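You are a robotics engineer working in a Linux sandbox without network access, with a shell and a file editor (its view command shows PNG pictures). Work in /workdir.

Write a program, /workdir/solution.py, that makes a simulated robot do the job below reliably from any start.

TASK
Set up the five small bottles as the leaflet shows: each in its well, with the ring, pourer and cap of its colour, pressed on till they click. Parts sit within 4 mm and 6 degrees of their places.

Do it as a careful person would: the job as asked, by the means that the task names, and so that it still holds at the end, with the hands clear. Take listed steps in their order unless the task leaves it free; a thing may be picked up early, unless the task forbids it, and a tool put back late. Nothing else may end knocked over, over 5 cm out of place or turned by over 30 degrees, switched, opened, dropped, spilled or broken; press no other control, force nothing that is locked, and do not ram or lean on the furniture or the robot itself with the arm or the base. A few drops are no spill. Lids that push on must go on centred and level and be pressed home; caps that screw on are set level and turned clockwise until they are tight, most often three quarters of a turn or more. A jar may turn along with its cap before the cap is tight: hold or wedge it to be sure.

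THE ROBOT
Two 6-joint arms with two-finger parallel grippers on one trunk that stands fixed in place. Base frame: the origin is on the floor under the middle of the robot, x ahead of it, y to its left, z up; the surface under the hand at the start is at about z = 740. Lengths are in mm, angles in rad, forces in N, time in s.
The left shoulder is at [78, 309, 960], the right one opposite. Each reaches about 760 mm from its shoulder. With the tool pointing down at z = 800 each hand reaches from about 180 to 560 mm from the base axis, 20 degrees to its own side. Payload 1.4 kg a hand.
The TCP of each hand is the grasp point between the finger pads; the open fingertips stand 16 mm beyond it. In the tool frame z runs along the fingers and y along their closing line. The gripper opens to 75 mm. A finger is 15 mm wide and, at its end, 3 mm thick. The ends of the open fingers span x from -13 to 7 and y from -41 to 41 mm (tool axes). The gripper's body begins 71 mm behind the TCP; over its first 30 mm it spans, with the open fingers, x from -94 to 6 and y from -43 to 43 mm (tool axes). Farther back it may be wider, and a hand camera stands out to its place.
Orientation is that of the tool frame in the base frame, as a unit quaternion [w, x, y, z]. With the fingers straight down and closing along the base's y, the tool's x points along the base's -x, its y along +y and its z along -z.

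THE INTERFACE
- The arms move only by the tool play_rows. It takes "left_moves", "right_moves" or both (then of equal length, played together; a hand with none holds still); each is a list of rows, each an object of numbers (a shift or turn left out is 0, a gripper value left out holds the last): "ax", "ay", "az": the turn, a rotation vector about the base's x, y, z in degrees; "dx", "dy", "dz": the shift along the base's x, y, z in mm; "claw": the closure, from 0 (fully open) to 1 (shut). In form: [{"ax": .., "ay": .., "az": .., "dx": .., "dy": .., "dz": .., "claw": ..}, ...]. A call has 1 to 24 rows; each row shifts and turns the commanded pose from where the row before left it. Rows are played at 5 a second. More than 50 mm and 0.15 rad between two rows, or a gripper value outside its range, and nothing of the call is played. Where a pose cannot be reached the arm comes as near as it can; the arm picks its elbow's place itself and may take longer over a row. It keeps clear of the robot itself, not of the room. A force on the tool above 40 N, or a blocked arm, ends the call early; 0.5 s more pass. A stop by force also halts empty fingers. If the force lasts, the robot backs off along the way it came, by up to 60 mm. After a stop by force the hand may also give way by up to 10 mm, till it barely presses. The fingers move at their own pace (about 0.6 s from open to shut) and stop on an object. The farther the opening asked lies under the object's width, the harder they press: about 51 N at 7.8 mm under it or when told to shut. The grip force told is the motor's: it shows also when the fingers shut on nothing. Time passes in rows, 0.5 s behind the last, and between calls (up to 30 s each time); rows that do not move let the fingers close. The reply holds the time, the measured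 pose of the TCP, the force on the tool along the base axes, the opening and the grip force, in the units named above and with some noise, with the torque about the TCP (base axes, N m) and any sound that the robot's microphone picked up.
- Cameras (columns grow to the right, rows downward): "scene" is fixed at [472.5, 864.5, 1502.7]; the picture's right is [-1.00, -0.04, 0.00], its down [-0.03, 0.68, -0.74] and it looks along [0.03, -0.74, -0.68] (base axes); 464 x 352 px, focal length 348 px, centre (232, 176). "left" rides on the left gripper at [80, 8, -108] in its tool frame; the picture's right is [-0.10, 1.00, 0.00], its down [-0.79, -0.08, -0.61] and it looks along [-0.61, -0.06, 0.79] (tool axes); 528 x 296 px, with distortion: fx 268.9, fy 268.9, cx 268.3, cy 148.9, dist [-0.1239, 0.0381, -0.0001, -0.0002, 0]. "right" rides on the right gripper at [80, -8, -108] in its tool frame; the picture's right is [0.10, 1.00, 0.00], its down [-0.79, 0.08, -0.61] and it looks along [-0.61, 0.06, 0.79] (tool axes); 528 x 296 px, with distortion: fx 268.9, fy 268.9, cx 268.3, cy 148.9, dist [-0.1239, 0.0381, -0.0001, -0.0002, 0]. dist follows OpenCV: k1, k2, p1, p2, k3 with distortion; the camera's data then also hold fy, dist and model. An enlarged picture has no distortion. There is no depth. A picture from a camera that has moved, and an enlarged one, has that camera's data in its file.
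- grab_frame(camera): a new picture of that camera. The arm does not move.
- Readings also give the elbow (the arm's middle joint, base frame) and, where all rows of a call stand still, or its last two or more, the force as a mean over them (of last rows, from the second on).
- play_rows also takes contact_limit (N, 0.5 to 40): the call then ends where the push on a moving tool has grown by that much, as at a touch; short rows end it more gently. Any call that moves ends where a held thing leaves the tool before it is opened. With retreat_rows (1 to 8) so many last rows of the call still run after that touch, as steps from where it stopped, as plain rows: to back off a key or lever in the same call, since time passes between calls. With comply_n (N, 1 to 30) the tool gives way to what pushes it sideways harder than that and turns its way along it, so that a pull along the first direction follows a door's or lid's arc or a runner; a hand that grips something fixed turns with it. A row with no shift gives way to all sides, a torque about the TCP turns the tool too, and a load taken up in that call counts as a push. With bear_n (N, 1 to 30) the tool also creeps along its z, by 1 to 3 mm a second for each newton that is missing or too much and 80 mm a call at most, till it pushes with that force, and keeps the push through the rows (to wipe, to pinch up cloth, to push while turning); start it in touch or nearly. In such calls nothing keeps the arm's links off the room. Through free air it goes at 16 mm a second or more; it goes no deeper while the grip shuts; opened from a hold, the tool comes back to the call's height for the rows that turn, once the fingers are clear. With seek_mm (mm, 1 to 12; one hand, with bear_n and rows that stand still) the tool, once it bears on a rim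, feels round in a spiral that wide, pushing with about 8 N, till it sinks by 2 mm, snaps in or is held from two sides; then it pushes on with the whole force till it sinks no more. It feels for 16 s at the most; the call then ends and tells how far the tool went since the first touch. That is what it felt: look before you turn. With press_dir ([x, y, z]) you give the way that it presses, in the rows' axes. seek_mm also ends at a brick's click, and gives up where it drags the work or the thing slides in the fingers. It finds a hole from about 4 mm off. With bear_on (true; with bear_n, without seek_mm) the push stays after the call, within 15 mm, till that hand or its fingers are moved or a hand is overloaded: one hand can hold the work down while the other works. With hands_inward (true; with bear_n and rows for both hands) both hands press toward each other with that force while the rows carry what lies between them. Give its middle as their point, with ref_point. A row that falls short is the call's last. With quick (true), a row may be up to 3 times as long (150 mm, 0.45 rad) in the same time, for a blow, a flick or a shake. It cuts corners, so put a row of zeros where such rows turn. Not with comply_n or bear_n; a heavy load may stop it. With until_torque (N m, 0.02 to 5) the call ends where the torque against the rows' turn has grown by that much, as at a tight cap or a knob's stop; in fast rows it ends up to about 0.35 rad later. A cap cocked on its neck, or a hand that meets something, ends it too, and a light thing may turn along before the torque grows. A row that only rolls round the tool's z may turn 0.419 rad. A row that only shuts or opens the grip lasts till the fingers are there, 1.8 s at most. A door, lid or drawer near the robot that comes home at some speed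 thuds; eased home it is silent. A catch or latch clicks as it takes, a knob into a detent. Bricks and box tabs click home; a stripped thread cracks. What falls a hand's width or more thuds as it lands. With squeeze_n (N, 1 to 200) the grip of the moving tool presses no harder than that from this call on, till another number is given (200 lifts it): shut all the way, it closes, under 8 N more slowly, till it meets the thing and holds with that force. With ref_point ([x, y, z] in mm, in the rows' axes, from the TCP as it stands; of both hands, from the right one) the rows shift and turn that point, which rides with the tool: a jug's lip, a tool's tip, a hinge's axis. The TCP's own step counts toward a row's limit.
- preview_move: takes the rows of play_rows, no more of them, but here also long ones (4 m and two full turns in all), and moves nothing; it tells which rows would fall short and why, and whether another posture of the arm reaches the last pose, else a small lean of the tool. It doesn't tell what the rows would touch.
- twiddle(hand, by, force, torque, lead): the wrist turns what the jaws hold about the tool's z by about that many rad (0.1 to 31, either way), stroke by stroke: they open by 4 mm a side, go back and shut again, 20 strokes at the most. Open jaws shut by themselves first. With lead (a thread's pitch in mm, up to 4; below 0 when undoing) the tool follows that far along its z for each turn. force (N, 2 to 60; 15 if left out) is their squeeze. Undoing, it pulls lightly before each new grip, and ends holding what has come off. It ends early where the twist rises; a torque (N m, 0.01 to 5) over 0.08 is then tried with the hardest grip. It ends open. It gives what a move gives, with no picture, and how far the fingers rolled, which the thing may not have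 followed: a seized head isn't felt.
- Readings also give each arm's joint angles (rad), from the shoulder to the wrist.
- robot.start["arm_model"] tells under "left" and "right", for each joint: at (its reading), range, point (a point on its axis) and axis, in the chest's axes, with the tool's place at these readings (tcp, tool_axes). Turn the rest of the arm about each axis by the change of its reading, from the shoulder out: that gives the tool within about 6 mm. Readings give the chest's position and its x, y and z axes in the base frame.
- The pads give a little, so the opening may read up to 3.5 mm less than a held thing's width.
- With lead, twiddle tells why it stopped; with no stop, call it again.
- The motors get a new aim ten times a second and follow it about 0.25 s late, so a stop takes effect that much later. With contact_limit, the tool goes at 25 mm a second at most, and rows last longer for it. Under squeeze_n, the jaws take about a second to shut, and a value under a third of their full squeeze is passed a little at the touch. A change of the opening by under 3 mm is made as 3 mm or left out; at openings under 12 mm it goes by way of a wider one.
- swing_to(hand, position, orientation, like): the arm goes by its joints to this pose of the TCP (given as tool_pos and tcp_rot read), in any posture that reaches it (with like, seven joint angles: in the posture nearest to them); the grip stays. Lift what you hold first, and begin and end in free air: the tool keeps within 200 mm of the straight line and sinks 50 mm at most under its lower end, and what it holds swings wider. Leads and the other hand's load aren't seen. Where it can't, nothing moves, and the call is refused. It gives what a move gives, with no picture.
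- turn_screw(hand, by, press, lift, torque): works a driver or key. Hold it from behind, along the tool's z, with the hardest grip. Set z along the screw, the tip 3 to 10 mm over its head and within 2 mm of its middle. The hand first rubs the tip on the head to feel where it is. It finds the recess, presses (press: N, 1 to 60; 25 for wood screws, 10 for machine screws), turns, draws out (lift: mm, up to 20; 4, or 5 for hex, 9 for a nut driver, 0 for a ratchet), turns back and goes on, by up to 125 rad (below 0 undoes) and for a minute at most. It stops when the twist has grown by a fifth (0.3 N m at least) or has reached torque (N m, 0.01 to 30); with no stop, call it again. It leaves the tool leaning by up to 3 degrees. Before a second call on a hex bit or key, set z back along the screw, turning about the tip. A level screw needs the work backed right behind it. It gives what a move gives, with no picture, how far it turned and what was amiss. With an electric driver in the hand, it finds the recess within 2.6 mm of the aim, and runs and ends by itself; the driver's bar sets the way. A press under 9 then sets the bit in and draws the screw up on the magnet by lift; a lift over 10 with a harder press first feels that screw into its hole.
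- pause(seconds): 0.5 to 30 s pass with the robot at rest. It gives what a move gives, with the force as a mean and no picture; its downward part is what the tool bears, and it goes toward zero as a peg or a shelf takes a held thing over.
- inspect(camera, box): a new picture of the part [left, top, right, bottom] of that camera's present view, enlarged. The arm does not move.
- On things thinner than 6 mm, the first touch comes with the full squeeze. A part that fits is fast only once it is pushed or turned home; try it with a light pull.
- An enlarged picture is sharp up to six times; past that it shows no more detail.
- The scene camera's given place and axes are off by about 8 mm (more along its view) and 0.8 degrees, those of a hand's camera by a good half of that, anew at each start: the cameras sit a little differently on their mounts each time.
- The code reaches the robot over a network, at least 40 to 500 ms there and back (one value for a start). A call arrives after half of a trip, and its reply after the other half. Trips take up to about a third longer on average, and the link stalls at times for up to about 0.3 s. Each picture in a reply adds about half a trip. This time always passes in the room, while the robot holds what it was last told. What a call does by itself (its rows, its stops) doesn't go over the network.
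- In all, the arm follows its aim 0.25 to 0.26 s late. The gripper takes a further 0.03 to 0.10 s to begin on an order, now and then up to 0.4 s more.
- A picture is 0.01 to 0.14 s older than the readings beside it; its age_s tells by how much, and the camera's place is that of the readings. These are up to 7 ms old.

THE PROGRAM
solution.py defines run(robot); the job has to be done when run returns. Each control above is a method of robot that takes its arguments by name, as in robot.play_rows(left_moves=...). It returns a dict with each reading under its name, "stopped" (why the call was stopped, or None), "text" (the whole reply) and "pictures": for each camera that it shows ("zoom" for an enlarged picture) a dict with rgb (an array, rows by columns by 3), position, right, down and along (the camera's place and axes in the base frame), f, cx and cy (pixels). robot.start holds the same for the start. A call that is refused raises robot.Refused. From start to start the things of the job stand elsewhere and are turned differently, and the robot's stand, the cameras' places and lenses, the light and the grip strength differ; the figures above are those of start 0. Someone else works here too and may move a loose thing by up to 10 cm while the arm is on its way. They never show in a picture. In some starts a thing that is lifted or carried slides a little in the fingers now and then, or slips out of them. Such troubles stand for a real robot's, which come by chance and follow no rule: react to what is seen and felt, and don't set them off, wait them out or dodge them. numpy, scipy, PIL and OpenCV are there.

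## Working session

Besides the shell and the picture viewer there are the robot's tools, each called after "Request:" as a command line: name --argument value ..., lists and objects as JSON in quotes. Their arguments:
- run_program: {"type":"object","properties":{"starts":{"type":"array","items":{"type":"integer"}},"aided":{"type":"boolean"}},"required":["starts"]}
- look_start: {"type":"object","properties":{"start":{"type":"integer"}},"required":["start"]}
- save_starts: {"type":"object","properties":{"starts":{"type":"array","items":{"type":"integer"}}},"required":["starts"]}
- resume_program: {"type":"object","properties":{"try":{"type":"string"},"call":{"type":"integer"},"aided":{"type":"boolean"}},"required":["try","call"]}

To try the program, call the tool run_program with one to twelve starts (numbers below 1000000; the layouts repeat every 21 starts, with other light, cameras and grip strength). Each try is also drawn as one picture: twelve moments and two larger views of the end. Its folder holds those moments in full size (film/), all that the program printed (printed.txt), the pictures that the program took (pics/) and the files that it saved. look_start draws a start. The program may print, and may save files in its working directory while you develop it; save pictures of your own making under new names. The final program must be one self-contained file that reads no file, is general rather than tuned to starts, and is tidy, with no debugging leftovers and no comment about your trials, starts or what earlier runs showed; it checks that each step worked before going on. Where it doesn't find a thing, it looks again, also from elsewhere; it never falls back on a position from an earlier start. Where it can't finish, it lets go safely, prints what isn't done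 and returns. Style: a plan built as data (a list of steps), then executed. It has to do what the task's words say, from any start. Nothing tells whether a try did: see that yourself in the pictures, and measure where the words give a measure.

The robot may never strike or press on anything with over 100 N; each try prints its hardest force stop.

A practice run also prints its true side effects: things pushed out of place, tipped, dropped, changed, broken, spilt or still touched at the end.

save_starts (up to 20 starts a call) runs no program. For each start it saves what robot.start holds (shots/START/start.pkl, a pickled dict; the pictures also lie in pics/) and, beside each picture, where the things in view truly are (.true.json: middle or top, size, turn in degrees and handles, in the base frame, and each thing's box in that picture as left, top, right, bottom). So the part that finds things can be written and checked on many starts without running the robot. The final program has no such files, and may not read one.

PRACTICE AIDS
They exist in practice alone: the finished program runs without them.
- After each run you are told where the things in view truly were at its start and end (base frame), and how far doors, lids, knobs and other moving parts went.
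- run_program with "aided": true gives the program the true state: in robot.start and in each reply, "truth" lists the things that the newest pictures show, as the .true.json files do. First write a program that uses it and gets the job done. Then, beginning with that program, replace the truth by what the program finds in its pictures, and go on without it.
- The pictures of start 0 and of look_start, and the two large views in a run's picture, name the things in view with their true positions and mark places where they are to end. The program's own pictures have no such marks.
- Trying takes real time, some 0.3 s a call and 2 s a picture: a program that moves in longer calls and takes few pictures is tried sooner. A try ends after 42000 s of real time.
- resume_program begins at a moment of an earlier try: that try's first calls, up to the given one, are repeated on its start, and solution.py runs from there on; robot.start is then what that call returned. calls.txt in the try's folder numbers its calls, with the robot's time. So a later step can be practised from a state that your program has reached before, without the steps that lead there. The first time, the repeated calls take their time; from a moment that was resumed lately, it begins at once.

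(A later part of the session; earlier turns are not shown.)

```bash
cd /workdir && cat src/f_skills.py src/g_job.py
```

```text
# ---------------------------------------------------------------- handling the parts

# Where to try again, outwards and to the left, when a part has not gone in.
OFFSETS = ((0, 0), (0, 0), (2, 0), (-2, 0), (0, 2), (0, -2))
WRIST_TORQUE = 3300.0       # N mm


class Worker:
    def __init__(self, robot):
        self.robot = robot
        self.arms = [Arm(robot, name) for name in SIDES]
        self.scene = Scene(self.arms)
        self.carried = None     # (arm, key, grip)
        self.clicked = set()

    # ---- getting about

    def travel(self, arm, goal):
        """Brings an arm to a posture, with the other one parked."""
        if goal is None:
            raise Trouble(f'the {arm.name} arm does not reach there')
        for other in self.arms:
            if other is not arm and not other.parked:
                other.follow(self.scene.space().route(other, PARK), 45)
        arm.follow(self.scene.space().route(arm, goal), 30 if arm.weight else 45)

    def lift(self, arm, height):
        arm.follow(climb(arm.q, wrist_place(arm.q)[1] + height)[1:], 15)

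    def face(self, planner, arm, fit, tool):
        self.travel(arm, planner.viewing(arm, fit, tool))
        arm.restart()
        arm.set_gap(FULL_GAP)

    # ---- finding

    def search(self, key):
        """Looks for a part from one place after another, beginning with those that show where it last was."""
        scene = self.scene

        def distance(view):
            camera = view[0].tool_at(view[1]) @ view[0].camera_in_tool
            ray = scene.lost[key].middle - camera[:3, 3] if key in scene.lost else UP
            return angle(ray, rot(-0.3 * camera[:3, 0]) @ camera[:3, 2]) + norm(ray) / 500

        for change in np.array([(0, 0, 0, 0, 0, 0), (8, 14, -16, -8, 0, 0)]) * DEG:
            for arm, q in sorted(itertools.product(self.arms, SURVEY + change), key=distance):
                if scene.space().room(arm, [q], FULL_GAP)[0] > 12:
                    self.travel(arm, q)
                    arm.set_gap(FULL_GAP)
                    scene.add_missing(enlargements(Picture(arm), key[1:]))
                    if key in scene.things:
                        return
        raise Trouble('it is nowhere to be seen')

    def look(self, planner, arm, tool):
        """Measures a loose part from close by, once it has come to rest."""
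        scene, key = self.scene, planner.key
        self.face(planner, arm, scene.things[key], tool)
        for tolerance in (4, 0.8, 0.8, 0.8, 0.8, 0.8):
            fit, last = scene.measure(arm, key), scene.things[key]
            if fit is None:
                scene.lose(key)
                scene.add_missing(enlargements(Picture(arm), key[1:]))
                raise Moved('it is not where it was')
            scene.note(key, fit)
            if norm(fit.middle - last.middle) < tolerance:
                break
            self.robot.pause(seconds=0.7)
        scene.watch_bottles(arm)
        return fit

    def last_look(self, arm, key):
        """Makes sure that a part still lies before the fingers; where they hide it, that is doubted only once.

        Gives how far a stretched arm has to aim beside it."""
        scene, known = self.scene, self.scene.things[key]
        if not arm.lens.shows(arm.lens.pixels(arm.tool @ arm.camera_in_tool, known.middle), -20):
            return np.zeros(3)
        scale = 3 if stretched(arm.q) else 1
        fit = refind(close_up(arm, [known], 1 + scale / 2), key[1], known, scale * np.array([3, 3, 2]), 0.05, 0.02,
                     7 * scale, scene.beside(key))
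        if fit and fit.convincing and norm(fit.middle - known.middle) < 8 * scale:
            drift = fit.middle - known.middle
            return drift * (stretched(arm.q) and norm(drift) > 3.5 and fit.misfit < 0.3)
        if not scene.failures[key, 'hidden']:
            scene.failures[key, 'hidden'] = 1
            raise Moved('it is not before the fingers')
        return np.zeros(3)

    def check_held(self, picture=None, beside=(), slack=1.0):
        """Makes sure that the part is still in the fingers, and measures how it sits there."""
        arm, (_, colour), grip = self.carried
        if not self.holding():
            raise Trouble('it has slipped out of the fingers')
        guess = arm.held.moved(arm.tool)
        picture = picture or close_up(arm, [guess])
        for scale in (1, 2):
            fit = refind(picture, colour, guess, 2.5 * scale, 0.01, 0.05 * slack * scale ** 2, 7 * scale, beside,
                         across=arm.tool[:3, 1], pivot=grip.height)
            if fit and fit.convincing:
                arm.held = fit.moved(inverse(arm.tool))
                return

    def holding(self):
        arm, _, grip = self.carried
        return arm.gap > 0.55 * grip.width

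    # ---- taking and leaving

    def approach(self, hold, key):
        """Brings a hand to just before a part and corrects the hold by a last look; gives the pose reached."""
        arm, start = hold.arm, before(hold.arm, hold.tool)
        arm.set_gap(hold.gap)
        self.travel(arm, arm.solve(start, 0.0))
        drift = self.last_look(arm, key)
        if drift.any():
            hold.tool, start = shifted(hold.tool, drift), shifted(start, drift)
            arm.line(start, 10)
        return start

    def reach(self, arm, tool, start):
        """Takes the open fingers to a part from a pose before it."""
        for goal, speed, tolerance in ((between(tool, start, 0.35), 12, 1.5), (tool, 6, 1.3)):
            arm.line(goal, speed)
            arm.settle(goal, tolerance)

    def pick(self, planner, planned, loose):
        arm, key, grip = planned.arm, planner.key, planned.grip
        fit = self.look(planner, arm, planned.tool)
        hold = planner.grasp(arm, grip, fit, self.scene.space(key), loose=loose, near=planned.tool)
        if hold.cost > planned.cost + 2:
            raise Moved('it lies differently now')
        start = self.approach(hold, key)
        self.scene.failures[key, arm, grip] += 1
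        self.reach(arm, hold.tool, start)
        arm.set_gap(0)
        if not (0.55 * grip.width < arm.gap < grip.width + 14 if loose else abs(arm.gap + 0.4 - grip.width) < 2.5):
            arm.set_gap(hold.gap)
            arm.line(start)
            raise Trouble('the fingers did not close on it as they should')
        arm.held = grip.held.moved(inverse(arm.tool) @ hold.tool)
        if not grip.endwise:
            arm.held = Fit(key[0], arm.held.origin * (1, 0, 1), unit(arm.held.axis * (1, 0, 1)))
        self.carried = arm, key, grip
        del self.scene.things[key]
        if not loose:
            self.check_held(beside=self.scene.beside(key), slack=0.2 if abs(fit.axis[2]) > 0.9 else 0.6)
        arm.weight = WEIGHTS.get(key[0], 0.0)
        self.lift(arm, 32)
        if not self.holding():
            raise Trouble('it has slipped out of the fingers')

    def release(self, gap, resting):
        arm, key, _ = self.carried
        arm.set_gap(gap)
        arm.held, arm.weight, self.carried = None, 0.0, None
        self.scene.note(key, resting)
        arm.line(backed(arm.tool, APPROACH))

    def put_down(self, planner):
        """Leaves the carried part on the table where it can best be taken from."""
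        arm, _, grip = self.carried
        hold, resting = planner.staging(arm, arm.held, grip.width)
        if not hold:
            raise Trouble('there is no room to put it down')
        self.travel(arm, arm.solve(shifted(hold.tool, 25 * UP), 0.0))
        if not grip.endwise:
            arm.rest()
            self.check_held()
            hold.tool = tool_for(arm.held, resting.origin, resting.axis, hold.tool[:3, 1])
        arm.line(shifted(hold.tool, 7 * UP), 8)
        arm.line(hold.tool, 4)
        arm.weight = 0.0
        arm.line(shifted(hold.tool, -2 * UP), 4, planar=True)
        self.release(hold.gap, resting)

    def drag(self, planner):
        """Draws a part that no hand can take towards the robot."""
        key = planner.key
        hold = planner.dragging(self.scene.things[key])[0]
        if hold:
            fit = self.look(planner, hold.arm, hold.tool)
            hold, end = planner.dragging(fit)
        if not hold:
            raise Blocked('no hand can take it')
        arm, pull = hold.arm, (end[:3, 3] - hold.tool[:3, 3]) * (1, 1, 0)
        start = self.approach(hold, key)
        self.reach(arm, hold.tool, start)
        arm.line(end, 6)
        self.scene.note(key, fit.moved(pose(np.eye(3), pull)))
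        self.lift(arm, 35)

    # ---- fitting

    def sight(self, planner, origin):
        """Measures the carried part and its guide in one picture; gives where the part has to go."""
        arm, (_, colour), _ = self.carried
        held, below = arm.held.moved(arm.tool), (planner.seat.guide, colour)
        if planner.seat.guide is None:
            self.check_held()
            return origin
        guess = Fit(below[0], np.r_[origin[:2], SEATS[below[0]].height], UP)
        picture = close_up(arm, [held, guess], 1.2)
        fit = refind(picture, colour, guess, (3, 3, 1), 0.008, 0.008, 6, self.scene.beside(below) + [held])
        guide = fit if fit and fit.convincing else guess
        self.check_held(picture, self.scene.beside(below) + [guide])
        return np.r_[guide.middle[:2], origin[2]]

    def line_up(self, planner, origin, offset):
        """Brings the carried part to just above its place; gives that place as it is seen from here."""
        arm, seat = self.carried[0], planner.seat
        outward, across = arm.outward, np.cross(UP, arm.outward)

        def above():
            aim = origin + offset[0] * outward + offset[1] * across
            touch = arm.solve(planner.hover(arm, tool_for(arm.held, aim, UP, arm.tool[:3, 1]), aim, 0), 0.0)
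            if touch is None:
                raise Trouble('it is held too awkwardly')
            return arm.tool_at(arm.lowered(touch, -8 - 25 * abs(np.sin(seat.lean))))

        for _ in range(3):
            arm.rest()
            origin = self.sight(planner, origin)
            back = planner.standing_off(above(), outward)
            if abs((apply(back, arm.held.origin) - apply(arm.tool, arm.held.origin)) @ across) < 4:
                break
            arm.line(back, 10)
        if seat.stand_off[1]:
            arm.line(shifted(back, seat.stand_off[1] * UP), 12, planar=True)
        arm.line(above(), 12, planar=True)
        entry = arm.held.origin + min(SHAPES[arm.held.kind].solid)[0] * arm.held.axis
        arm.align(above(), entry, 0.8)
        if seat.guide and not seat.lean:
            origin = self.sight(planner, origin)
            arm.align(above(), entry, 0.8)
        return origin + offset[0] * outward

    def lower_in(self, planner, origin):
        """Lowers the carried part into its place and lets it bear there; False if it stays high."""
        arm, seat = self.carried[0], planner.seat
        home = tool_for(arm.held, origin, UP, arm.tool[:3, 1])

        def height():
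            return apply(arm.tool, arm.held.origin)[2]

        arm.follow([arm.lowered(arm.q, height() - seat.mouth + 10)], 4)
        if seat.lean:
            arm.line(shifted(planner.hover(arm, home, origin, -14), -1.3 * seat.offset * arm.outward), 4, planar=True)
            if height() > seat.mouth - 7:
                return False
            arm.line(shifted(home, 6 * UP), 8, planar=True)
        weight, arm.weight = arm.weight, 0.0
        arm.line(shifted(home, -3 * UP), 5, planar=True)
        if height() < seat.mouth - 7 and not weight:
            for force in (4, 8):
                arm.push(arm.q, -force * UP, arm.held.origin)
            arm.push(arm.q, 0 * UP)
        if height() < seat.height + 6:
            return True
        arm.weight = weight
        return False

    def put_in(self, planner):
        arm, key, grip = self.carried
        origin, seat = planner.place.origin, planner.seat
        hold = planner.seating(arm, arm.held, grip.width)
        if not hold:
            raise Trouble('it cannot be put in as it is held')
        start = planner.standing_off(planner.hover(arm, hold.tool, origin, 12), level(heading(origin - arm_foot(arm.side))))
        self.travel(arm, arm.solve(start, 0.0))
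        arm.sounds = ''
        for offset in OFFSETS:
            if self.lower_in(planner, self.line_up(planner, origin, offset)):
                break
            print(f'{named(key)} did not go in; lining it up again')
            self.lift(arm, seat.mouth + 14 - apply(arm.tool, arm.held.origin)[2])
            arm.line(shifted(start, seat.stand_off[1] * UP), 15)
            arm.line(start, 15)
        else:
            raise Trouble('it does not go in')
        if 'snap' in arm.sounds:
            self.clicked.add(key)
        self.scene.fitted.add(key)
        self.release(hold.gap, replace(planner.place, origin=np.r_[apply(arm.tool, arm.held.origin)[:2], seat.height]))
        return hold

    def inspect(self, planner, arm, tool):
        """Makes sure that a part stands upright in its place, and gives it as seen."""
        scene, key = self.scene, planner.key
        guess = scene.things[key]
        for turn in (0, 20, -20, 40, -40):
            self.face(planner, arm, guess, pose(rot_z(turn * DEG) @ tool[:3, :3], tool[:3, 3]))
            fit = refind(close_up(arm, [guess]), key[1], guess, (3, 3, 2), 0.03, 0.03, 7, scene.beside(key))
            if fit and fit.convincing and angle(fit.axis, UP) < 6 * DEG and norm(fit.origin - planner.place.origin) < 7:
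                scene.things[key] = Fit(key[0], np.r_[fit.middle[:2], guess.origin[2]], UP)
                return fit
        scene.lose(key)
        self.clicked.discard(key)
        raise Trouble('it is not in its place')

    def press(self, planner):
        """Takes a part that sits on its bottle from above and presses until it clicks."""
        key, scene = planner.key, self.scene
        hold = planner.pressing(scene.things[key])
        if not hold:
            raise Trouble('no hand can get above it')
        arm = hold.arm
        scene.failures[key, arm, 'press'] += 1
        seen = self.inspect(planner, arm, hold.tool)
        tool = shifted(hold.tool, np.r_[seen.middle[:2], planner.seat.height + 2] - apply(hold.tool, hold.grip.held.origin))
        start = shifted(tool, 3 * UP - APPROACH * level(heading(tool[:3, 2])))
        arm.set_gap(hold.gap)
        self.travel(arm, arm.solve(start, 0.0))
        self.reach(arm, tool, start)
        arm.sounds = ''
        arm.set_gap(0)
        try:
            if abs(arm.gap + 0.4 - hold.grip.width) > 2.5:
                raise Trouble('the fingers did not close on it as they should')
            point, way = (0, 0, hold.grip.depth), 0.03 * arm.outward - UP
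            most = min(WRIST_TORQUE / np.abs(way @ jacobian(arm.side, arm.q, point)[:3, 3:]).max(), 35)
            for force in np.linspace(8, most, 8):
                arm.push(arm.q, force * way, point)
                if 'snap' in arm.sounds:
                    self.clicked.add(key)
                    break
        finally:
            arm.push(arm.q, 0 * UP)
            arm.set_gap(hold.gap)
            arm.line(start)
        if key not in self.clicked:
            raise Trouble('it did not click')

    # ---- whole steps

    def fetch(self, key, relays):
        """Takes a part, and gives the planner if it is held for fitting; None if it was only moved."""
        scene = self.scene
        if key not in scene.things:
            self.search(key)
        planner, fit = Planner(scene, key), scene.things[key]
        direct, price = planner.direct(fit), RELAY_COST * (1 + relays)
        relay = planner.relay(fit, direct.cost - price) if direct.cost > price else Hold(np.inf)
        if not direct and not relay:
            self.drag(planner)
        elif direct.cost < relay.cost + price:
            self.pick(planner, direct, False)
            return planner
        else:
            self.pick(planner, relay, True)
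            self.put_down(planner)

    def fit(self, key):
        """Puts one part in its place and, if it clicks there, presses it home."""
        relays = 0
        while key not in self.scene.fitted:
            planner = self.fetch(key, relays)
            relays += 1
            if planner:
                hold = self.put_in(planner)
                if key in self.clicked or not planner.seat.width:
                    self.inspect(planner, hold.arm, hold.tool)
            elif relays > 3:
                raise Trouble('it comes to lie no better')
        if SEATS[key[0]].width and key not in self.clicked:
            self.press(Planner(self.scene, key))

    def finished(self, key):
        return key in self.scene.fitted and (key in self.clicked or not SEATS[key[0]].width)

    def withdraw(self):
        self.travel(self.arms[0], PARK)

    def in_the_way(self, key):
        """Whether a part lies in a well, or where the bottles will shut the hands out."""
        planner, fit = Planner(self.scene, key, early=True), self.scene.things[key]
        if planner.later.distance(fit.middle[None])[0] < 12 and fit.origin[2] > TABLE + 20:
            return True
        now, later = (cheapest(planner.grasps(fit, space)).cost for space in (Space(self.scene, []), planner.later))
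        return later > now + 3

    def move_aside(self, key):
        if key not in self.scene.things:
            self.search(key)
        planner = Planner(self.scene, key, early=True)
        relay = planner.relay(self.scene.things[key])
        if not relay:
            raise Blocked('no hand can take it')
        self.pick(planner, relay, True)
        self.put_down(planner)

    def check(self, key):
        """Looks once more at a finished part, and fits it again if it has come off."""
        self.fit(key)
        arm = min(self.arms, key=lambda arm: norm(self.scene.place(key).origin - arm_foot(arm.side)) + 150 * arm.parked)
        azimuth = heading(self.scene.place(key).origin - arm_foot(arm.side))
        self.inspect(Planner(self.scene, key), arm, pose(tool_axes(azimuth, 35 * DEG), 0))

    def free(self):
        """Lifts an arm that was hindered out of whatever it touches."""
        for arm in self.arms:
            if arm.hindered:
                with suppress(Trouble):
                    if arm.held is None:
                        arm.set_gap(arm.gap + 10)
                    self.lift(arm, 45)
                arm.restart()

    def let_go(self):
        """After a trouble: leaves what is still held on the table, and frees the hand."""
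        for _ in range(3):
            with suppress(Trouble):
                if self.carried and not self.holding():
                    self.carried[0].weight = 0.0
                self.free()
                if self.carried and self.holding():
                    arm, key, _ = self.carried
                    arm.weight = WEIGHTS.get(key[0], 0.0)
                    self.lift(arm, 35)
                    self.put_down(Planner(self.scene, key))
                break
        if self.carried:
            arm, key, _ = self.carried
            self.scene.lose(key, Fit(key[0], np.r_[arm.tool[:2, 3], TABLE], UP))
            arm.held, arm.weight, self.carried = None, 0.0, None
            with suppress(Trouble):
                arm.set_gap(arm.gap + 20)
# ---------------------------------------------------------------- the job

TRIES = 5


@dataclass(frozen=True)
class Step:
    stage: int      # steps of one stage may be taken in any order
    action: str
    key: tuple


def named(key):
    return f'the {key[1]} {key[0]}'


def make_plan(worker):
    """The leaflet's stages: bottles, rings, pourers, caps. Parts that the bottles would shut in are moved first."""
    aside = [key for key in worker.scene.things if key[0] != 'bottle' and worker.in_the_way(key)]
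    return [Step(0, 'move_aside', key) for key in aside] \
        + [Step(stage, 'fit', (kind, colour)) for stage, kind in enumerate(SHAPES, 1) for colour in COLOURS] \
        + [Step(5, 'check', ('cap', colour)) for colour in COLOURS]


def carry_out(worker, step):
    """Tries a step until it works; False if it has to wait or be given up."""
    kinds, (kind, colour) = list(SHAPES), step.key
    if step.action != 'move_aside' and not all(worker.finished((below, colour)) for below in kinds[:kinds.index(kind)]):
        return False
    for _ in range(TRIES):
        try:
            getattr(worker, step.action)(step.key)
            return True
        except Trouble as trouble:
            print(f'{named(step.key)}: {trouble}')
            worker.let_go()
            if isinstance(trouble, Blocked):
                break
    return False


def execute(worker, plan):
    for _, steps in itertools.groupby(plan, key=lambda step: step.stage):
        waiting = list(steps)
        for _ in range(3):
            waiting = [step for step in waiting if not carry_out(worker, step)]


def run(robot):
    worker = Worker(robot)
    try:
        worker.scene.survey()
        execute(worker, make_plan(worker))
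        worker.withdraw()
    except (Trouble, robot.Refused) as trouble:
        print(f'Stopped: {trouble}')
    undone = [named(key) for key in itertools.product(SHAPES, COLOURS) if not worker.finished(key)]
    print('Not done: ' + ', '.join(undone) if undone else 'All five bottles are set up.')
```

```bash
cd /workdir && cat src/d_scene.py; cat dev/tr.py; cat dev/ed.py; cat dev/t16.py
```

```text
# ---------------------------------------------------------------- what is on the table

# Postures from which one arm sees all that it can reach, high above the bottles; from the inside out.
SURVEY = np.array([(49, 25, 59, 72, 112, 8), (37, 4, 97, 72, 77, 83), (23, 32, 66, 76, 96, -14),
                   (16, -3, 102, 72, 100, 31), (5, 9, 81, 80, 98, -16), (4, 4, 98, 72, 96, -35),
                   (-3, 6, 94, 49, 92, 3), (-9, 8, 98, 71, 77, 40), (-28, -2, 123, 1, 84, 67),
                   (-30, 21, 75, 79, 92, -47), (-32, 16, 79, 77, 85, 0), (-52, 24, 68, 77, 100, -85)]) * DEG


def enlargements(whole, colours):
    """Yields (colour, picture, mask) for the coloured patches of a picture, the small ones enlarged."""
    tile, small = whole.lens.size / 3, []
    for colour in colours:
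        for mask in whole.blobs(colour):
            left, top, width, height = cv2.boundingRect(mask)
            box = np.array([(left, top), (left + width, top + height)])
            spot = whole.at_height(box.mean(0), TABLE + 10)
            reach = norm(spot - whole.camera[:3, 3])
            if not whole.lens.shows(box, 2).all() or reach > 950 or mask.sum() * (reach / whole.lens.f) ** 2 < 120:
                continue
            if np.any(box[1] - box[0] > 0.7 * tile):
                yield colour, whole, mask
            else:
                small.append((colour, box))
    while small:
        def inside(corner):
            return [item for item in small if np.all((item[1] >= corner + 1) & (item[1] <= corner + tile - 1))]

        corners = [np.clip((a[0, 0] - 5, b[0, 1] - 5), 0, whole.lens.size - tile).round() for _, a in small for _, b in small]
        group = max(map(inside, corners), key=len) or small[:1]
        small = [item for item in small if not any(item is member for member in group)]
        zoom = Picture(whole.arm, zoom_box(whole.lens, np.vstack([box for _, box in group]), 1.1, 4))
        for colour in {colour for colour, _ in group}:
            for mask in zoom.blobs(colour, 100):
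                pixel = whole.pixels(zoom.camera[:3, 3] + 300 * zoom.directions(np.argwhere(mask).mean(0)[::-1]))
                if any(own == colour and np.all((box[0] <= pixel) & (pixel <= box[1])) for own, box in group):
                    yield colour, zoom, mask


def plan_view(pictures, points, pale=False):
    """The median colour that the pictures show at a grid of points; black where none shows them.

    With pale, strong colours do not count."""
    views = []
    for arm in {picture.arm for picture in pictures}:
        own = [picture for picture in pictures if picture.arm is arm]
        clear = cv2.erode((np.max([picture.raw.max(2) for picture in own], axis=0) > 110).astype(np.uint8), np.ones((7, 7)))
        for picture in own:
            pixels, rays = picture.pixels(points), points - picture.camera[:3, 3]
            good = picture.lens.shows(pixels, 1) & (picture.sample(pixels, clear) > 0) \
                & (np.linalg.norm(rays, axis=2) < -2.6 * rays[..., 2])
            rgb = picture.sample(pixels)
            good &= rgb.min(2) >= 0.64 * pale * rgb.max(2)
            views.append(np.where(good[..., None], rgb, np.float32(np.inf)))
    views = np.sort(views, axis=0)
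    count = np.isfinite(views).sum(0)[None]
    middle = (np.take_along_axis(views, count // 2 % len(views), 0) + np.take_along_axis(views, (count - 1) // 2, 0))[0] / 2
    return np.where(count[0] > 0, middle, 0)


def grid(frame, xs, ys):
    x, y = np.meshgrid(xs, ys)
    return apply(frame, np.stack([x, y, 0 * x], 2))


def within(x, y, left, right, near, far):
    return (left < x) & (x < right) & (near < y) & (y < far)


def match_pattern(pictures, centre, reach, feature, pattern, size, turns=(0, 2 * np.pi), pale=False):
    """The level frame, within reach of a centre, in which a pattern of weights that is size mm across
    matches a feature of the plan view best. Gives (score, frame)."""
    step, found = 5.0, []
    span = np.arange(-(size // 10), size // 10 + 1) * step
    xs = np.arange(-reach - size / 2, reach + size / 2, step)
    seen = feature(plan_view(pictures, grid(pose(np.eye(3), centre), xs, xs), pale)).astype(np.float32)
    for turn in np.arange(*turns, 3 * DEG):
        weights = pattern(*np.moveaxis(grid(pose(rot_z(-turn), 0), span, span)[..., :2], 2, 0)).astype(np.float32)
        match = cv2.filter2D(seen, -1, weights / np.abs(weights).sum(), borderType=cv2.BORDER_CONSTANT)
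        match *= np.hypot(xs, xs[:, None]) < reach
        row, column = np.unravel_index(match.argmax(), match.shape)
        found.append((match[row, column], turn, xs[column], xs[row]))
    _, turn, x, y = max(found)
    frame = pose(rot_z(turn), centre + (x, y, 0))
    xs, ys = np.arange(-size / 2, size / 2), np.arange(-120.0, 120.0)
    seen = feature(plan_view(pictures, grid(frame, xs, ys), pale))
    x, y = np.meshgrid(xs, ys)
    weights = np.mean([pattern(x + shift, y + shift) for shift in np.arange(-0.4, 0.5, 0.2)], axis=0)
    x, y, weights = x[weights != 0], y[weights != 0], weights[weights != 0]

    def loss(change):
        c, s = np.cos(change[2] / 150), np.sin(change[2] / 150)
        where = [s * x + c * y + change[1] - ys[0], c * x - s * y + change[0] - xs[0]]
        return -ndimage.map_coordinates(seen, where, order=1) @ weights / np.abs(weights).sum()

    best = optimize.minimize(loss, np.zeros(3), method='Nelder-Mead',
                             options={'initial_simplex': np.vstack([np.zeros(3), 2 * np.eye(3)]), 'xatol': 0.05})
    return -best.fun, frame @ pose(rot_z(best.x[2] / 150), (*best.x[:2], 0))


def holes(x, y, pitch):
    """The distance from the nearest of five places in a row."""
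    return np.hypot(x - pitch * np.clip(np.round(x / pitch), -2, 2), y)


def find_rack(pictures):
    """Its frame lies in the middle well's mouth; x runs to the right as seen from the white strip."""
    def feature(rgb):
        return np.clip(rgb[..., 1] / 80 - 1.7, -1.5, 1) * (rgb[..., 1] > 0)

    def pattern(x, y):
        strip, rim = within(x, y, -180.3, 180.3, -61.1, -34.5), holes(x, y, WELL_PITCH) - 26.8
        edges = np.where(strip, 3.0 * ~within(x, y, -175.3, 175.3, -56.1, -39.5), -3.0 * within(x, y, -185.3, 185.3, -66.1, -29.5))
        body = np.where(within(x, y, -186, 186, -29, 34), -0.5, 0.5 * within(x, y, -186, 186, 40, 100))
        return edges + body + 4 * np.sign(rim) * (np.abs(rim) < 2.5)
    return match_pattern(pictures, np.array([480, 100, RACK_TOP]), 420, feature, pattern, 440)


def find_block(pictures):
    def feature(rgb):
        return np.where(rgb[..., 0] > 100, np.clip((rgb[..., 0] - rgb[..., 2]) / (rgb[..., 0] + 30) / 0.08 - 3.4, -1, 1), -1)

    def pattern(x, y):
        return np.where(within(x, y, -120, 120, -24, 24), 1.0 - 5 * (holes(x, y, 46) < 9), -1.0 * within(x, y, -132, 132, -36, 36))
    return match_pattern(pictures, np.array([450, 0, BLOCK_TOP]), 500, feature, pattern, 290)


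def find_leaflet(pictures, rack):
    """Its frame lies in the middle of its foot, with y to the back. It is greyer than the table."""
    def feature(rgb):
        grey, pale = np.log((rgb[..., 2] + 5) / (rgb[..., 0] + 5)), rgb.min(2) > 90
        return np.interp(grey - np.median(grey[pale]), (-0.1, 0.08, 0.17, 0.24), (-1, 1, 1, 0)) * pale

    def pattern(x, y):
        return np.where(within(x, y, -210, 210, 0, 70), 1.0, -1.0 * within(x, y, -250, 250, -52, 40))
    facing = heading(rack[:3, 0]) + np.array([-45, 45]) * DEG
    return match_pattern(pictures, np.r_[rack[:2, 3], TABLE], 300, feature, pattern, 540, facing, True)


def find_table(pictures):
    """Places on the table top, each as x, y and its distance from the table's edge."""
    points = grid(pose(np.eye(3), (0, 0, TABLE)), np.arange(100, 900, 5.0), np.arange(-800, 900, 5.0))
    tint = np.log((plan_view(pictures, points) + 5) / (TABLE_RGB + 5))
    bare = (tint.mean(2) > -0.4) & (np.ptp(tint, axis=2) < 0.16)
    labels = ndimage.label(ndimage.binary_opening(bare, iterations=2))[0]
    top = filled(np.pad(labels == np.bincount(labels[labels > 0], minlength=1).argmax(), 20).astype(np.uint8), 0.08)
    inside = 5 * cv2.distanceTransform(top, cv2.DIST_L2, 5)[20:-20, 20:-20]
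    return np.dstack([points[..., :2], inside])[::3, ::3][inside[::3, ::3] > 0]


class Scene:
    """What is known of the table: the furniture's frames, and each part's pose under its (kind, colour)."""

    def __init__(self, arms):
        self.arms, self.things, self.fitted = arms, {}, set()
        self.rack = self.block = self.leaflet = self.table = None
        self.failures, self.lost = Counter(), {}

    def well(self, colour):
        return apply(self.rack, ((COLOURS.index(colour) - 2) * WELL_PITCH, 0, WELL_FLOOR - RACK_TOP))

    def place(self, key):
        """A part as it stands when it is fitted."""
        kind, colour = key
        below = self.things['bottle', colour].origin if ('bottle', colour) in self.fitted else self.well(colour)
        return Fit(kind, np.r_[below[:2], SEATS[kind].height], UP)

    def space(self, without=None):
        return Space(self, [fit for key, fit in {**self.lost, **self.things}.items() if key != without])

    def note(self, key, fit):
        self.things[key] = fit
        self.lost.pop(key, None)

    def lose(self, key, fit=None):
        """A part that is not seen where it should be still counts as an obstacle there, until it is found."""
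        self.lost[key] = self.things.pop(key, fit)
        self.fitted.discard(key)

    def outlook(self, key):
        """The room that there will be when a part's turn has come."""
        kinds = list(SHAPES)
        turn = kinds.index(key[0])
        return Space(self, [self.place(other) for other in itertools.product(kinds[:turn + 1], COLOURS) if other != key]
                     + [fit for (kind, _), fit in self.things.items() if kinds.index(kind) > turn])

    def floors(self, place):
        if self.rack is None:
            return [TABLE]
        x, y, _ = apply(inverse(self.rack), place)
        if within(x, y, -185, 185, -62, 32):
            return [WELL_FLOOR, RACK_TOP] if holes(x, y, WELL_PITCH) < 30 else [RACK_TOP]
        return [WELL_FLOOR, BLOCK_TOP] if within(*apply(inverse(self.block), place)[:2], -115, 115, -19, 19) else [TABLE]

    def sweep(self, arm):
        """Pictures from all survey postures: the whole views, and the coloured patches with their pictures."""
        wholes, tips, patches = [], [], []
        for index, q in enumerate(SURVEY):
            arm.follow([q])
            arm.rest()
            wholes.append(Picture(arm))
            if index == 0:
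                balance(wholes[0])
            patches += enlargements(wholes[-1], COLOURS)
            if index % 2 == 0:
                tips.append(fingertip_picture(arm))
            for picture in wholes + [patch[1] for patch in patches]:
                picture.forget()
        arm.follow([PARK])
        locate_camera(arm, tips)
        return wholes, patches

    def survey(self):
        """Looks over the whole table with both hands, which also calibrates them."""
        wholes, sightings, doubtful = [], [], []
        for arm in self.arms[1:]:
            arm.follow([PARK])
        for arm in self.arms:
            views, patches = self.sweep(arm)
            wholes += views
            for colour, picture, mask in patches:
                picture.develop()
                score, fit = recognise(picture, mask, self.floors, 12.0)
                if score > SURE:
                    sightings.append(Sighting(colour, picture.viewpoint, fit.moved(inverse(picture.camera)), score))
                else:
                    doubtful.append((colour, picture, mask))
                picture.forget()
        if len(sightings) < 20:
            raise Trouble('too few parts were seen')
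        for key, place in calibrate(self.arms, sightings).items():
            best = max((sighting for sighting in sightings if sighting.key == key), key=lambda sighting: sighting.score)
            self.things[key] = best.fit.rested(place if norm(place - best.fit.middle) < 8 else best.fit.middle)
        for picture in wholes:
            picture.develop()
        self.table, self.block, (score, self.rack) = find_table(wholes), find_block(wholes)[1], find_rack(wholes)
        self.leaflet = find_leaflet(wholes, self.rack)[1]
        if score < 0.25:
            raise Trouble('the rack was not seen')
        self.add_missing(doubtful)

    def claimed(self, key, fit):
        """Whether another known part of the same colour is where this one seems to be."""
        return any(colour == key[1] and kind != key[0] and norm(other.middle - fit.middle) < (40 if kind == 'bottle' else 15)
                   for (kind, colour), other in self.things.items())

    def add_missing(self, patches):
        """Takes the best of the patches that may show a part whose place is not known."""
        found = []
        for colour, picture, mask in patches:
            if any((kind, colour) not in self.things for kind in SHAPES):
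                picture.develop()
                found.append((*recognise(picture, mask, self.floors, 2.5), colour))
                picture.forget()
        for score, fit, colour in sorted(found, key=lambda item: -item[0]):
            if score > LIKELY and (fit.kind, colour) not in self.things and not self.claimed((fit.kind, colour), fit):
                self.note((fit.kind, colour), fit.rested(fit.middle))

    def beside(self, key):
        return [fit for (kind, colour), fit in self.things.items() if colour == key[1] and kind != key[0]]

    def measure(self, arm, key):
        """A close look at a loose part where it was last seen; None if it is not there."""
        (kind, colour), guess = key, self.things[key]
        picture = close_up(arm, [guess], 1.3 if kind == 'bottle' else 1.9)
        found = [recognise(picture, mask, self.floors, 1.5, (kind,)) for mask in picture.blobs(colour, 150)]
        score, fit = max((item for item in found if item[0] > LIKELY and not self.claimed(key, item[1])),
                         key=lambda item: item[0], default=(0.0, None))
        if score < SURE:
            swing = 0.01 if abs(guess.axis[2]) > 0.9 else 0.15
            partly = refind(picture, colour, fit or guess, (4, 4, 1.5), swing, 0.01, 6, self.beside(key))
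            if partly and partly.convincing:
                fit = replace(partly, rest=(fit or guess).rest)
        return fit and fit.rested(fit.middle)

    def watch_bottles(self, arm):
        """Notes the loose bottles in view that are not where they were."""
        loose = [colour for colour in COLOURS if ('bottle', colour) not in self.fitted]
        picture = Picture(arm) if loose else None
        for colour in loose:
            for mask in picture.blobs(colour, 300):
                score, fit = recognise(picture, mask, self.floors, 2.5, ('bottle',))
                known = self.things.get(('bottle', colour))
                if score > SURE and (known is None or norm(known.middle - fit.middle) > 12):
                    self.note(('bottle', colour), fit.rested(fit.middle))
"""dev harness: tracing, checkpoints, resume"""
import sys;sys.path.insert(0,'/workdir/dev')
import core,pickle,time,traceback,os,builtins
from core import *
np.set_printoptions(precision=1,suppress=True,linewidth=200)
NAMES=dict(zip(('vodka','schnapps','puree','cordial','syrup'),COLOURS))
def key_of(n):
    w=n.split();return (w[-1],NAMES.get(w[1]) if w[-1]=='bottle' else w[0])
class Proxy:
    def __init__(s,r,n=0): s.r=r;s.start=r.start;s.Refused=r.Refused;s.n=n;s.t=0;s.truth={};s.pics=0
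    def __getattr__(s,name):
        def call(**k):
            r=getattr(s.r,name)(**k);s.n+=1;s.t=r.get('time_s',s.t);s.last=r
            if r.get('truth') is not None: s.truth={key_of(t['name']):t for t in r['truth'] if len(t['name'].split())>1}
            extra=[l for l in r['text'].split('\n') if l.strip() and not l.startswith(('left_','right_','chest','time_s','left joints','right joints','stops so far'))]
            if extra and name in('play_rows','swing_to','pause'): log('   >>',' | '.join(extra)[:260])
            return r
        return call
R=None;LOG=None;T0=time.time()
def log(*a): print('%4d %5.0f'%(R.n,R.t),*a,file=LOG,flush=True)
def say(*a): builtins.print('[%d]'%R.n,*a);log('!!',*a)
core.print=say
def wrap(cls,name,before=None,after=None):
    f=getattr(cls,name)
    def g(*a,**k):
        if before: before(*a,**k)
        r=f(*a,**k)
        if after: after(r,*a,**k)
        return r
    setattr(cls,name,g)
def fd(f): return 'None' if f is None else '%s %s ax %s mis %.2f cov %.0f'%(f.kind,f.origin,(f.axis*100).round().astype(int),f.misfit,f.covered)
def hd(h): return '%s %s%s c%.1f gap%.0f'%(h.arm.name,h.grip and h.grip.slant,'e' if h.grip and h.grip.endwise else '',h.cost,h.gap) if h else 'none'
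def tc(k): return np.array(R.truth[k]['centre']) if k in R.truth else None
wrap(Worker,'pick',lambda w,p,h,l:log('pick',p.key,hd(h),'relay' if l else ''),lambda r,w,p,h,l:log(' picked gap',h.arm.gap,fd(h.arm.held)))
wrap(Scene,'measure',None,lambda r,s,a,k:log(' measure',fd(r),'was',s.things[k].origin))
wrap(Worker,'reach',None,lambda r,w,a,t,s:log(' reached err',t[:3,3]-a.tool[:3,3],'turn %.1f'%(norm(rotvec(t[:3,:3]@a.tool[:3,:3].T))/DEG)))
wrap(Worker,'put_down',lambda w,p:log('put_down'),lambda r,w,p:log(' left at',fd(w.scene.things[p.key])))
wrap(Worker,'put_in',lambda w,p:log('put_in'))
wrap(Worker,'drag',lambda w,p:log('drag'))
wrap(Worker,'last_look',lambda w,a,k:log(' last look',a.q/DEG),lambda r,w,a,k:r.any() and log(' drift',r))
wrap(Worker,'press',lambda w,p:log('press'))
wrap(Worker,'search',lambda w,k:log('search',k),lambda r,w,k:log(' found',fd(w.scene.things[k])))
wrap(Worker,'inspect',None,lambda r,w,p,a,t:log(' inspect',a.name,fd(r),'off',r.origin-p.place.origin))
wrap(Worker,'sight',None,lambda r,w,p,o:log(' sight',r-o,'held',fd(w.carried[0].held)))
_refind=core.refind
def refind(picture,colour,guess,*a,**k):
    f=_refind(picture,colour,guess,*a,**k)
    log('    refind',guess.kind,'None' if f is None else 'd %s tilt %.1f mis %.2f cov %.0f'%(f.middle-guess.middle,angle(f.axis,guess.axis)/DEG,f.misfit,f.covered))
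    if KEEP: pickle.dump((picture.raw,picture.lens,picture.camera,picture.arm.gains,colour,guess,a,k,f),open('rf_%04d_%s.pkl'%(R.n,guess.kind),'wb'))
    return f
core.refind=refind;KEEP=True
def pre_lower(w,p,o):
    a,k,g=w.carried;h=a.held.moved(a.tool);s=''
    if R.truth:
        R.grab_frame(camera='scene');c=tc(k);b=tc(('bottle',k[1]))
        mid={'bottle':77,'ring':8,'pourer':10.5,'cap':15.5}[k[0]]
        if c is not None and b is not None and k[0]!='bottle': s='true rel %s est %s'%(c-b-(0,0,h.origin[2]+mid-822.5),(h.origin+mid*h.axis-o)*(1,1,0))
    log(' hover',h.origin-o,'lean %.1f'%(angle(h.axis,UP)/DEG),s)
wrap(Worker,'lower_in',pre_lower,lambda r,w,p,o:log(' lowered',r,apply(w.carried[0].tool,w.carried[0].held.origin)-o))
wrap(Arm,'push',None,lambda r,a,q,f,*x:norm(f)>9 and log('   push %.0f'%norm(f),a.tool[:3,3]))
def save(w,name,*more):
    rb=w.robot;w.robot=None
    for a in w.arms: a.robot=None
    pickle.dump((R.n,w,*more),open(name,'wb'));w.robot=rb
    for a in w.arms: a.robot=rb
_co=core.carry_out;PLAN=[]
def carry_out(w,st):
    if st in PLAN: save(w,'ck_%04d.pkl'%R.n,PLAN)
    log('=====',st.action,st.key,'real %.0f'%(time.time()-T0));r=_co(w,st)
    if r: PLAN.remove(st)
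    return r
core.carry_out=carry_out
_mp=core.make_plan
def make_plan(w):
    p=_mp(w);PLAN[:]=[s for s in p if ONLY(s)];log('rack',w.scene.rack[:2,3],heading(w.scene.rack[:3,0])/DEG,'lost',[(k,c) for k in SHAPES for c in COLOURS if (k,c) not in w.scene.things]);return list(PLAN)
core.make_plan=make_plan
ONLY=lambda s:True
def run(robot,resume=None):
    global R,LOG
    LOG=open('trace.txt','w');R=Proxy(robot)
    try:
        if resume is None: return core.run(R)
        R.n,w,plan=pickle.load(open(resume,'rb'));w.robot=R
        for a in w.arms: a.robot=R
        PLAN[:]=[s for s in plan if ONLY(s)];execute(w,list(PLAN));w.withdraw()
    except Exception: builtins.print(traceback.format_exc()[-1200:]);log(traceback.format_exc())
    finally: builtins.print('calls',R.n,'sim %.0f real %.0f cpu %.0f'%(R.t,time.time()-T0,time.process_time()))
def load(robot,ck):
    global R,LOG
    LOG=open('trace.txt','w');R=Proxy(robot)
    R.n,w,plan=pickle.load(open(ck,'rb'));w.robot=R
    for a in w.arms: a.robot=R
    PLAN[:]=plan
    return w
def snap(name,point,half=40,cam='scene'):
    from PIL import Image
    p=R.grab_frame(camera='scene')['pictures']['scene'];l=Lens(p);c=l.pixels(camera_frame(p),np.array(point,float))
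    h=np.array([half,half*352/464]);c=np.clip(c,h,l.size-h)
    z=R.inspect(camera='scene',box=[int(v) for v in np.r_[c-h,c+h]])['pictures']['zoom'];Image.fromarray(np.asarray(z['rgb'])).save(name+'.png')
def hand(name,arm):
    from PIL import Image
    Image.fromarray(Picture(arm).raw).save(name+'.png')
def sub(f,a,b,n=1):
    f='/workdir/src/'+{'a':'a_geometry','b':'b_arm','c':'c_vision','d':'d_scene','e':'e_planning','f':'f_skills','g':'g_job'}[f]+'.py'
    s=open(f).read();assert s.count(a)>=1,(f,a);assert n==0 or s.count(a)==n,(s.count(a),a);open(f,'w').write(s.replace(a,b))
def span(f,a,b,new):
    f='/workdir/src/'+{'a':'a_geometry','b':'b_arm','c':'c_vision','d':'d_scene','e':'e_planning','f':'f_skills','g':'g_job'}[f]+'.py'
    s=open(f).read();assert s.count(a)==1,(s.count(a),a);i=s.index(a);j=len(s) if b is None else s.index(b,i+1);open(f,'w').write(s[:i]+new+s[j:])
# offline planning test
from off import *
def desc(h): return 'none' if not h else '%s %4d%s c%.1f gap%.0f'%(h.arm.name[0].upper(),h.grip.slant,'e' if h.grip.endwise else '',h.cost,h.gap)
for i in map(int,sys.argv[1:]):
    S=pickle.load(open(f'/tmp/scene{i}.pkl','rb'));S.failures=Counter();S.lost={};t0=time.time()
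    Wk=Worker.__new__(Worker);Wk.scene=S;plan=make_plan(Wk);print('==',i,'%.1fs'%(time.time()-t0));bad=[];PR=[]
    for st in plan:
        k=st.key
        if st.action=='check': continue
        if k in S.things:
            f=S.things[k];t0=time.time();aside=st.action!='fit';P=Planner(S,k,aside);d=Hold(np.inf) if aside else P.direct(f);r=None
            if d.cost>RELAY_COST: r=P.relay(f)
            h=d if r is None or d.cost<r.cost+RELAY_COST else r;t1=time.time();extra=''
            if h:
                a=h.arm;a.gap=75
                try:
                    q=P.viewing(a,f,h.tool);a.q=PARK.copy();p=S.space().route(a,q);extra='view %.0f'%(np.abs(q-a.solve(h.tool)).max()/DEG)
                except Trouble as e: extra=str(e)
            if not h: g,e=P.dragging(f);extra='DRAG %.1f'%g.cost+(' tilt %.0f %s'%(angle(g.tool[:3,2],-UP)/DEG,g.tool[:3,3]-f.middle) if g else '')
            if aside or h.cost>3.5 or 'view' not in extra: print(st.action[:4],'%-7s %-7s'%k,'r',[int(norm((f.origin-arm_foot(s))[:2])) for s in(1,-1)],'rack',apply(inverse(S.rack),f.middle)[:2].round(),'az %4.0f'%(heading(f.axis)/DEG),'| direct',desc(d),'| relay',desc(r) if r is not None else '-',extra,'%.1f+%.1fs'%(t1-t0,time.time()-t1))
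            if aside:
                if h: S.things[k]=P.staging(h.arm,h.grip.held,h.grip.width)[1]
                continue
            if SEATS[k[0]].width: PR.append(desc(P.pressing(P.place))[:-6])
        S.things[k]=S.place(k);S.fitted.add(k)
    print('press',PR[5:])
```

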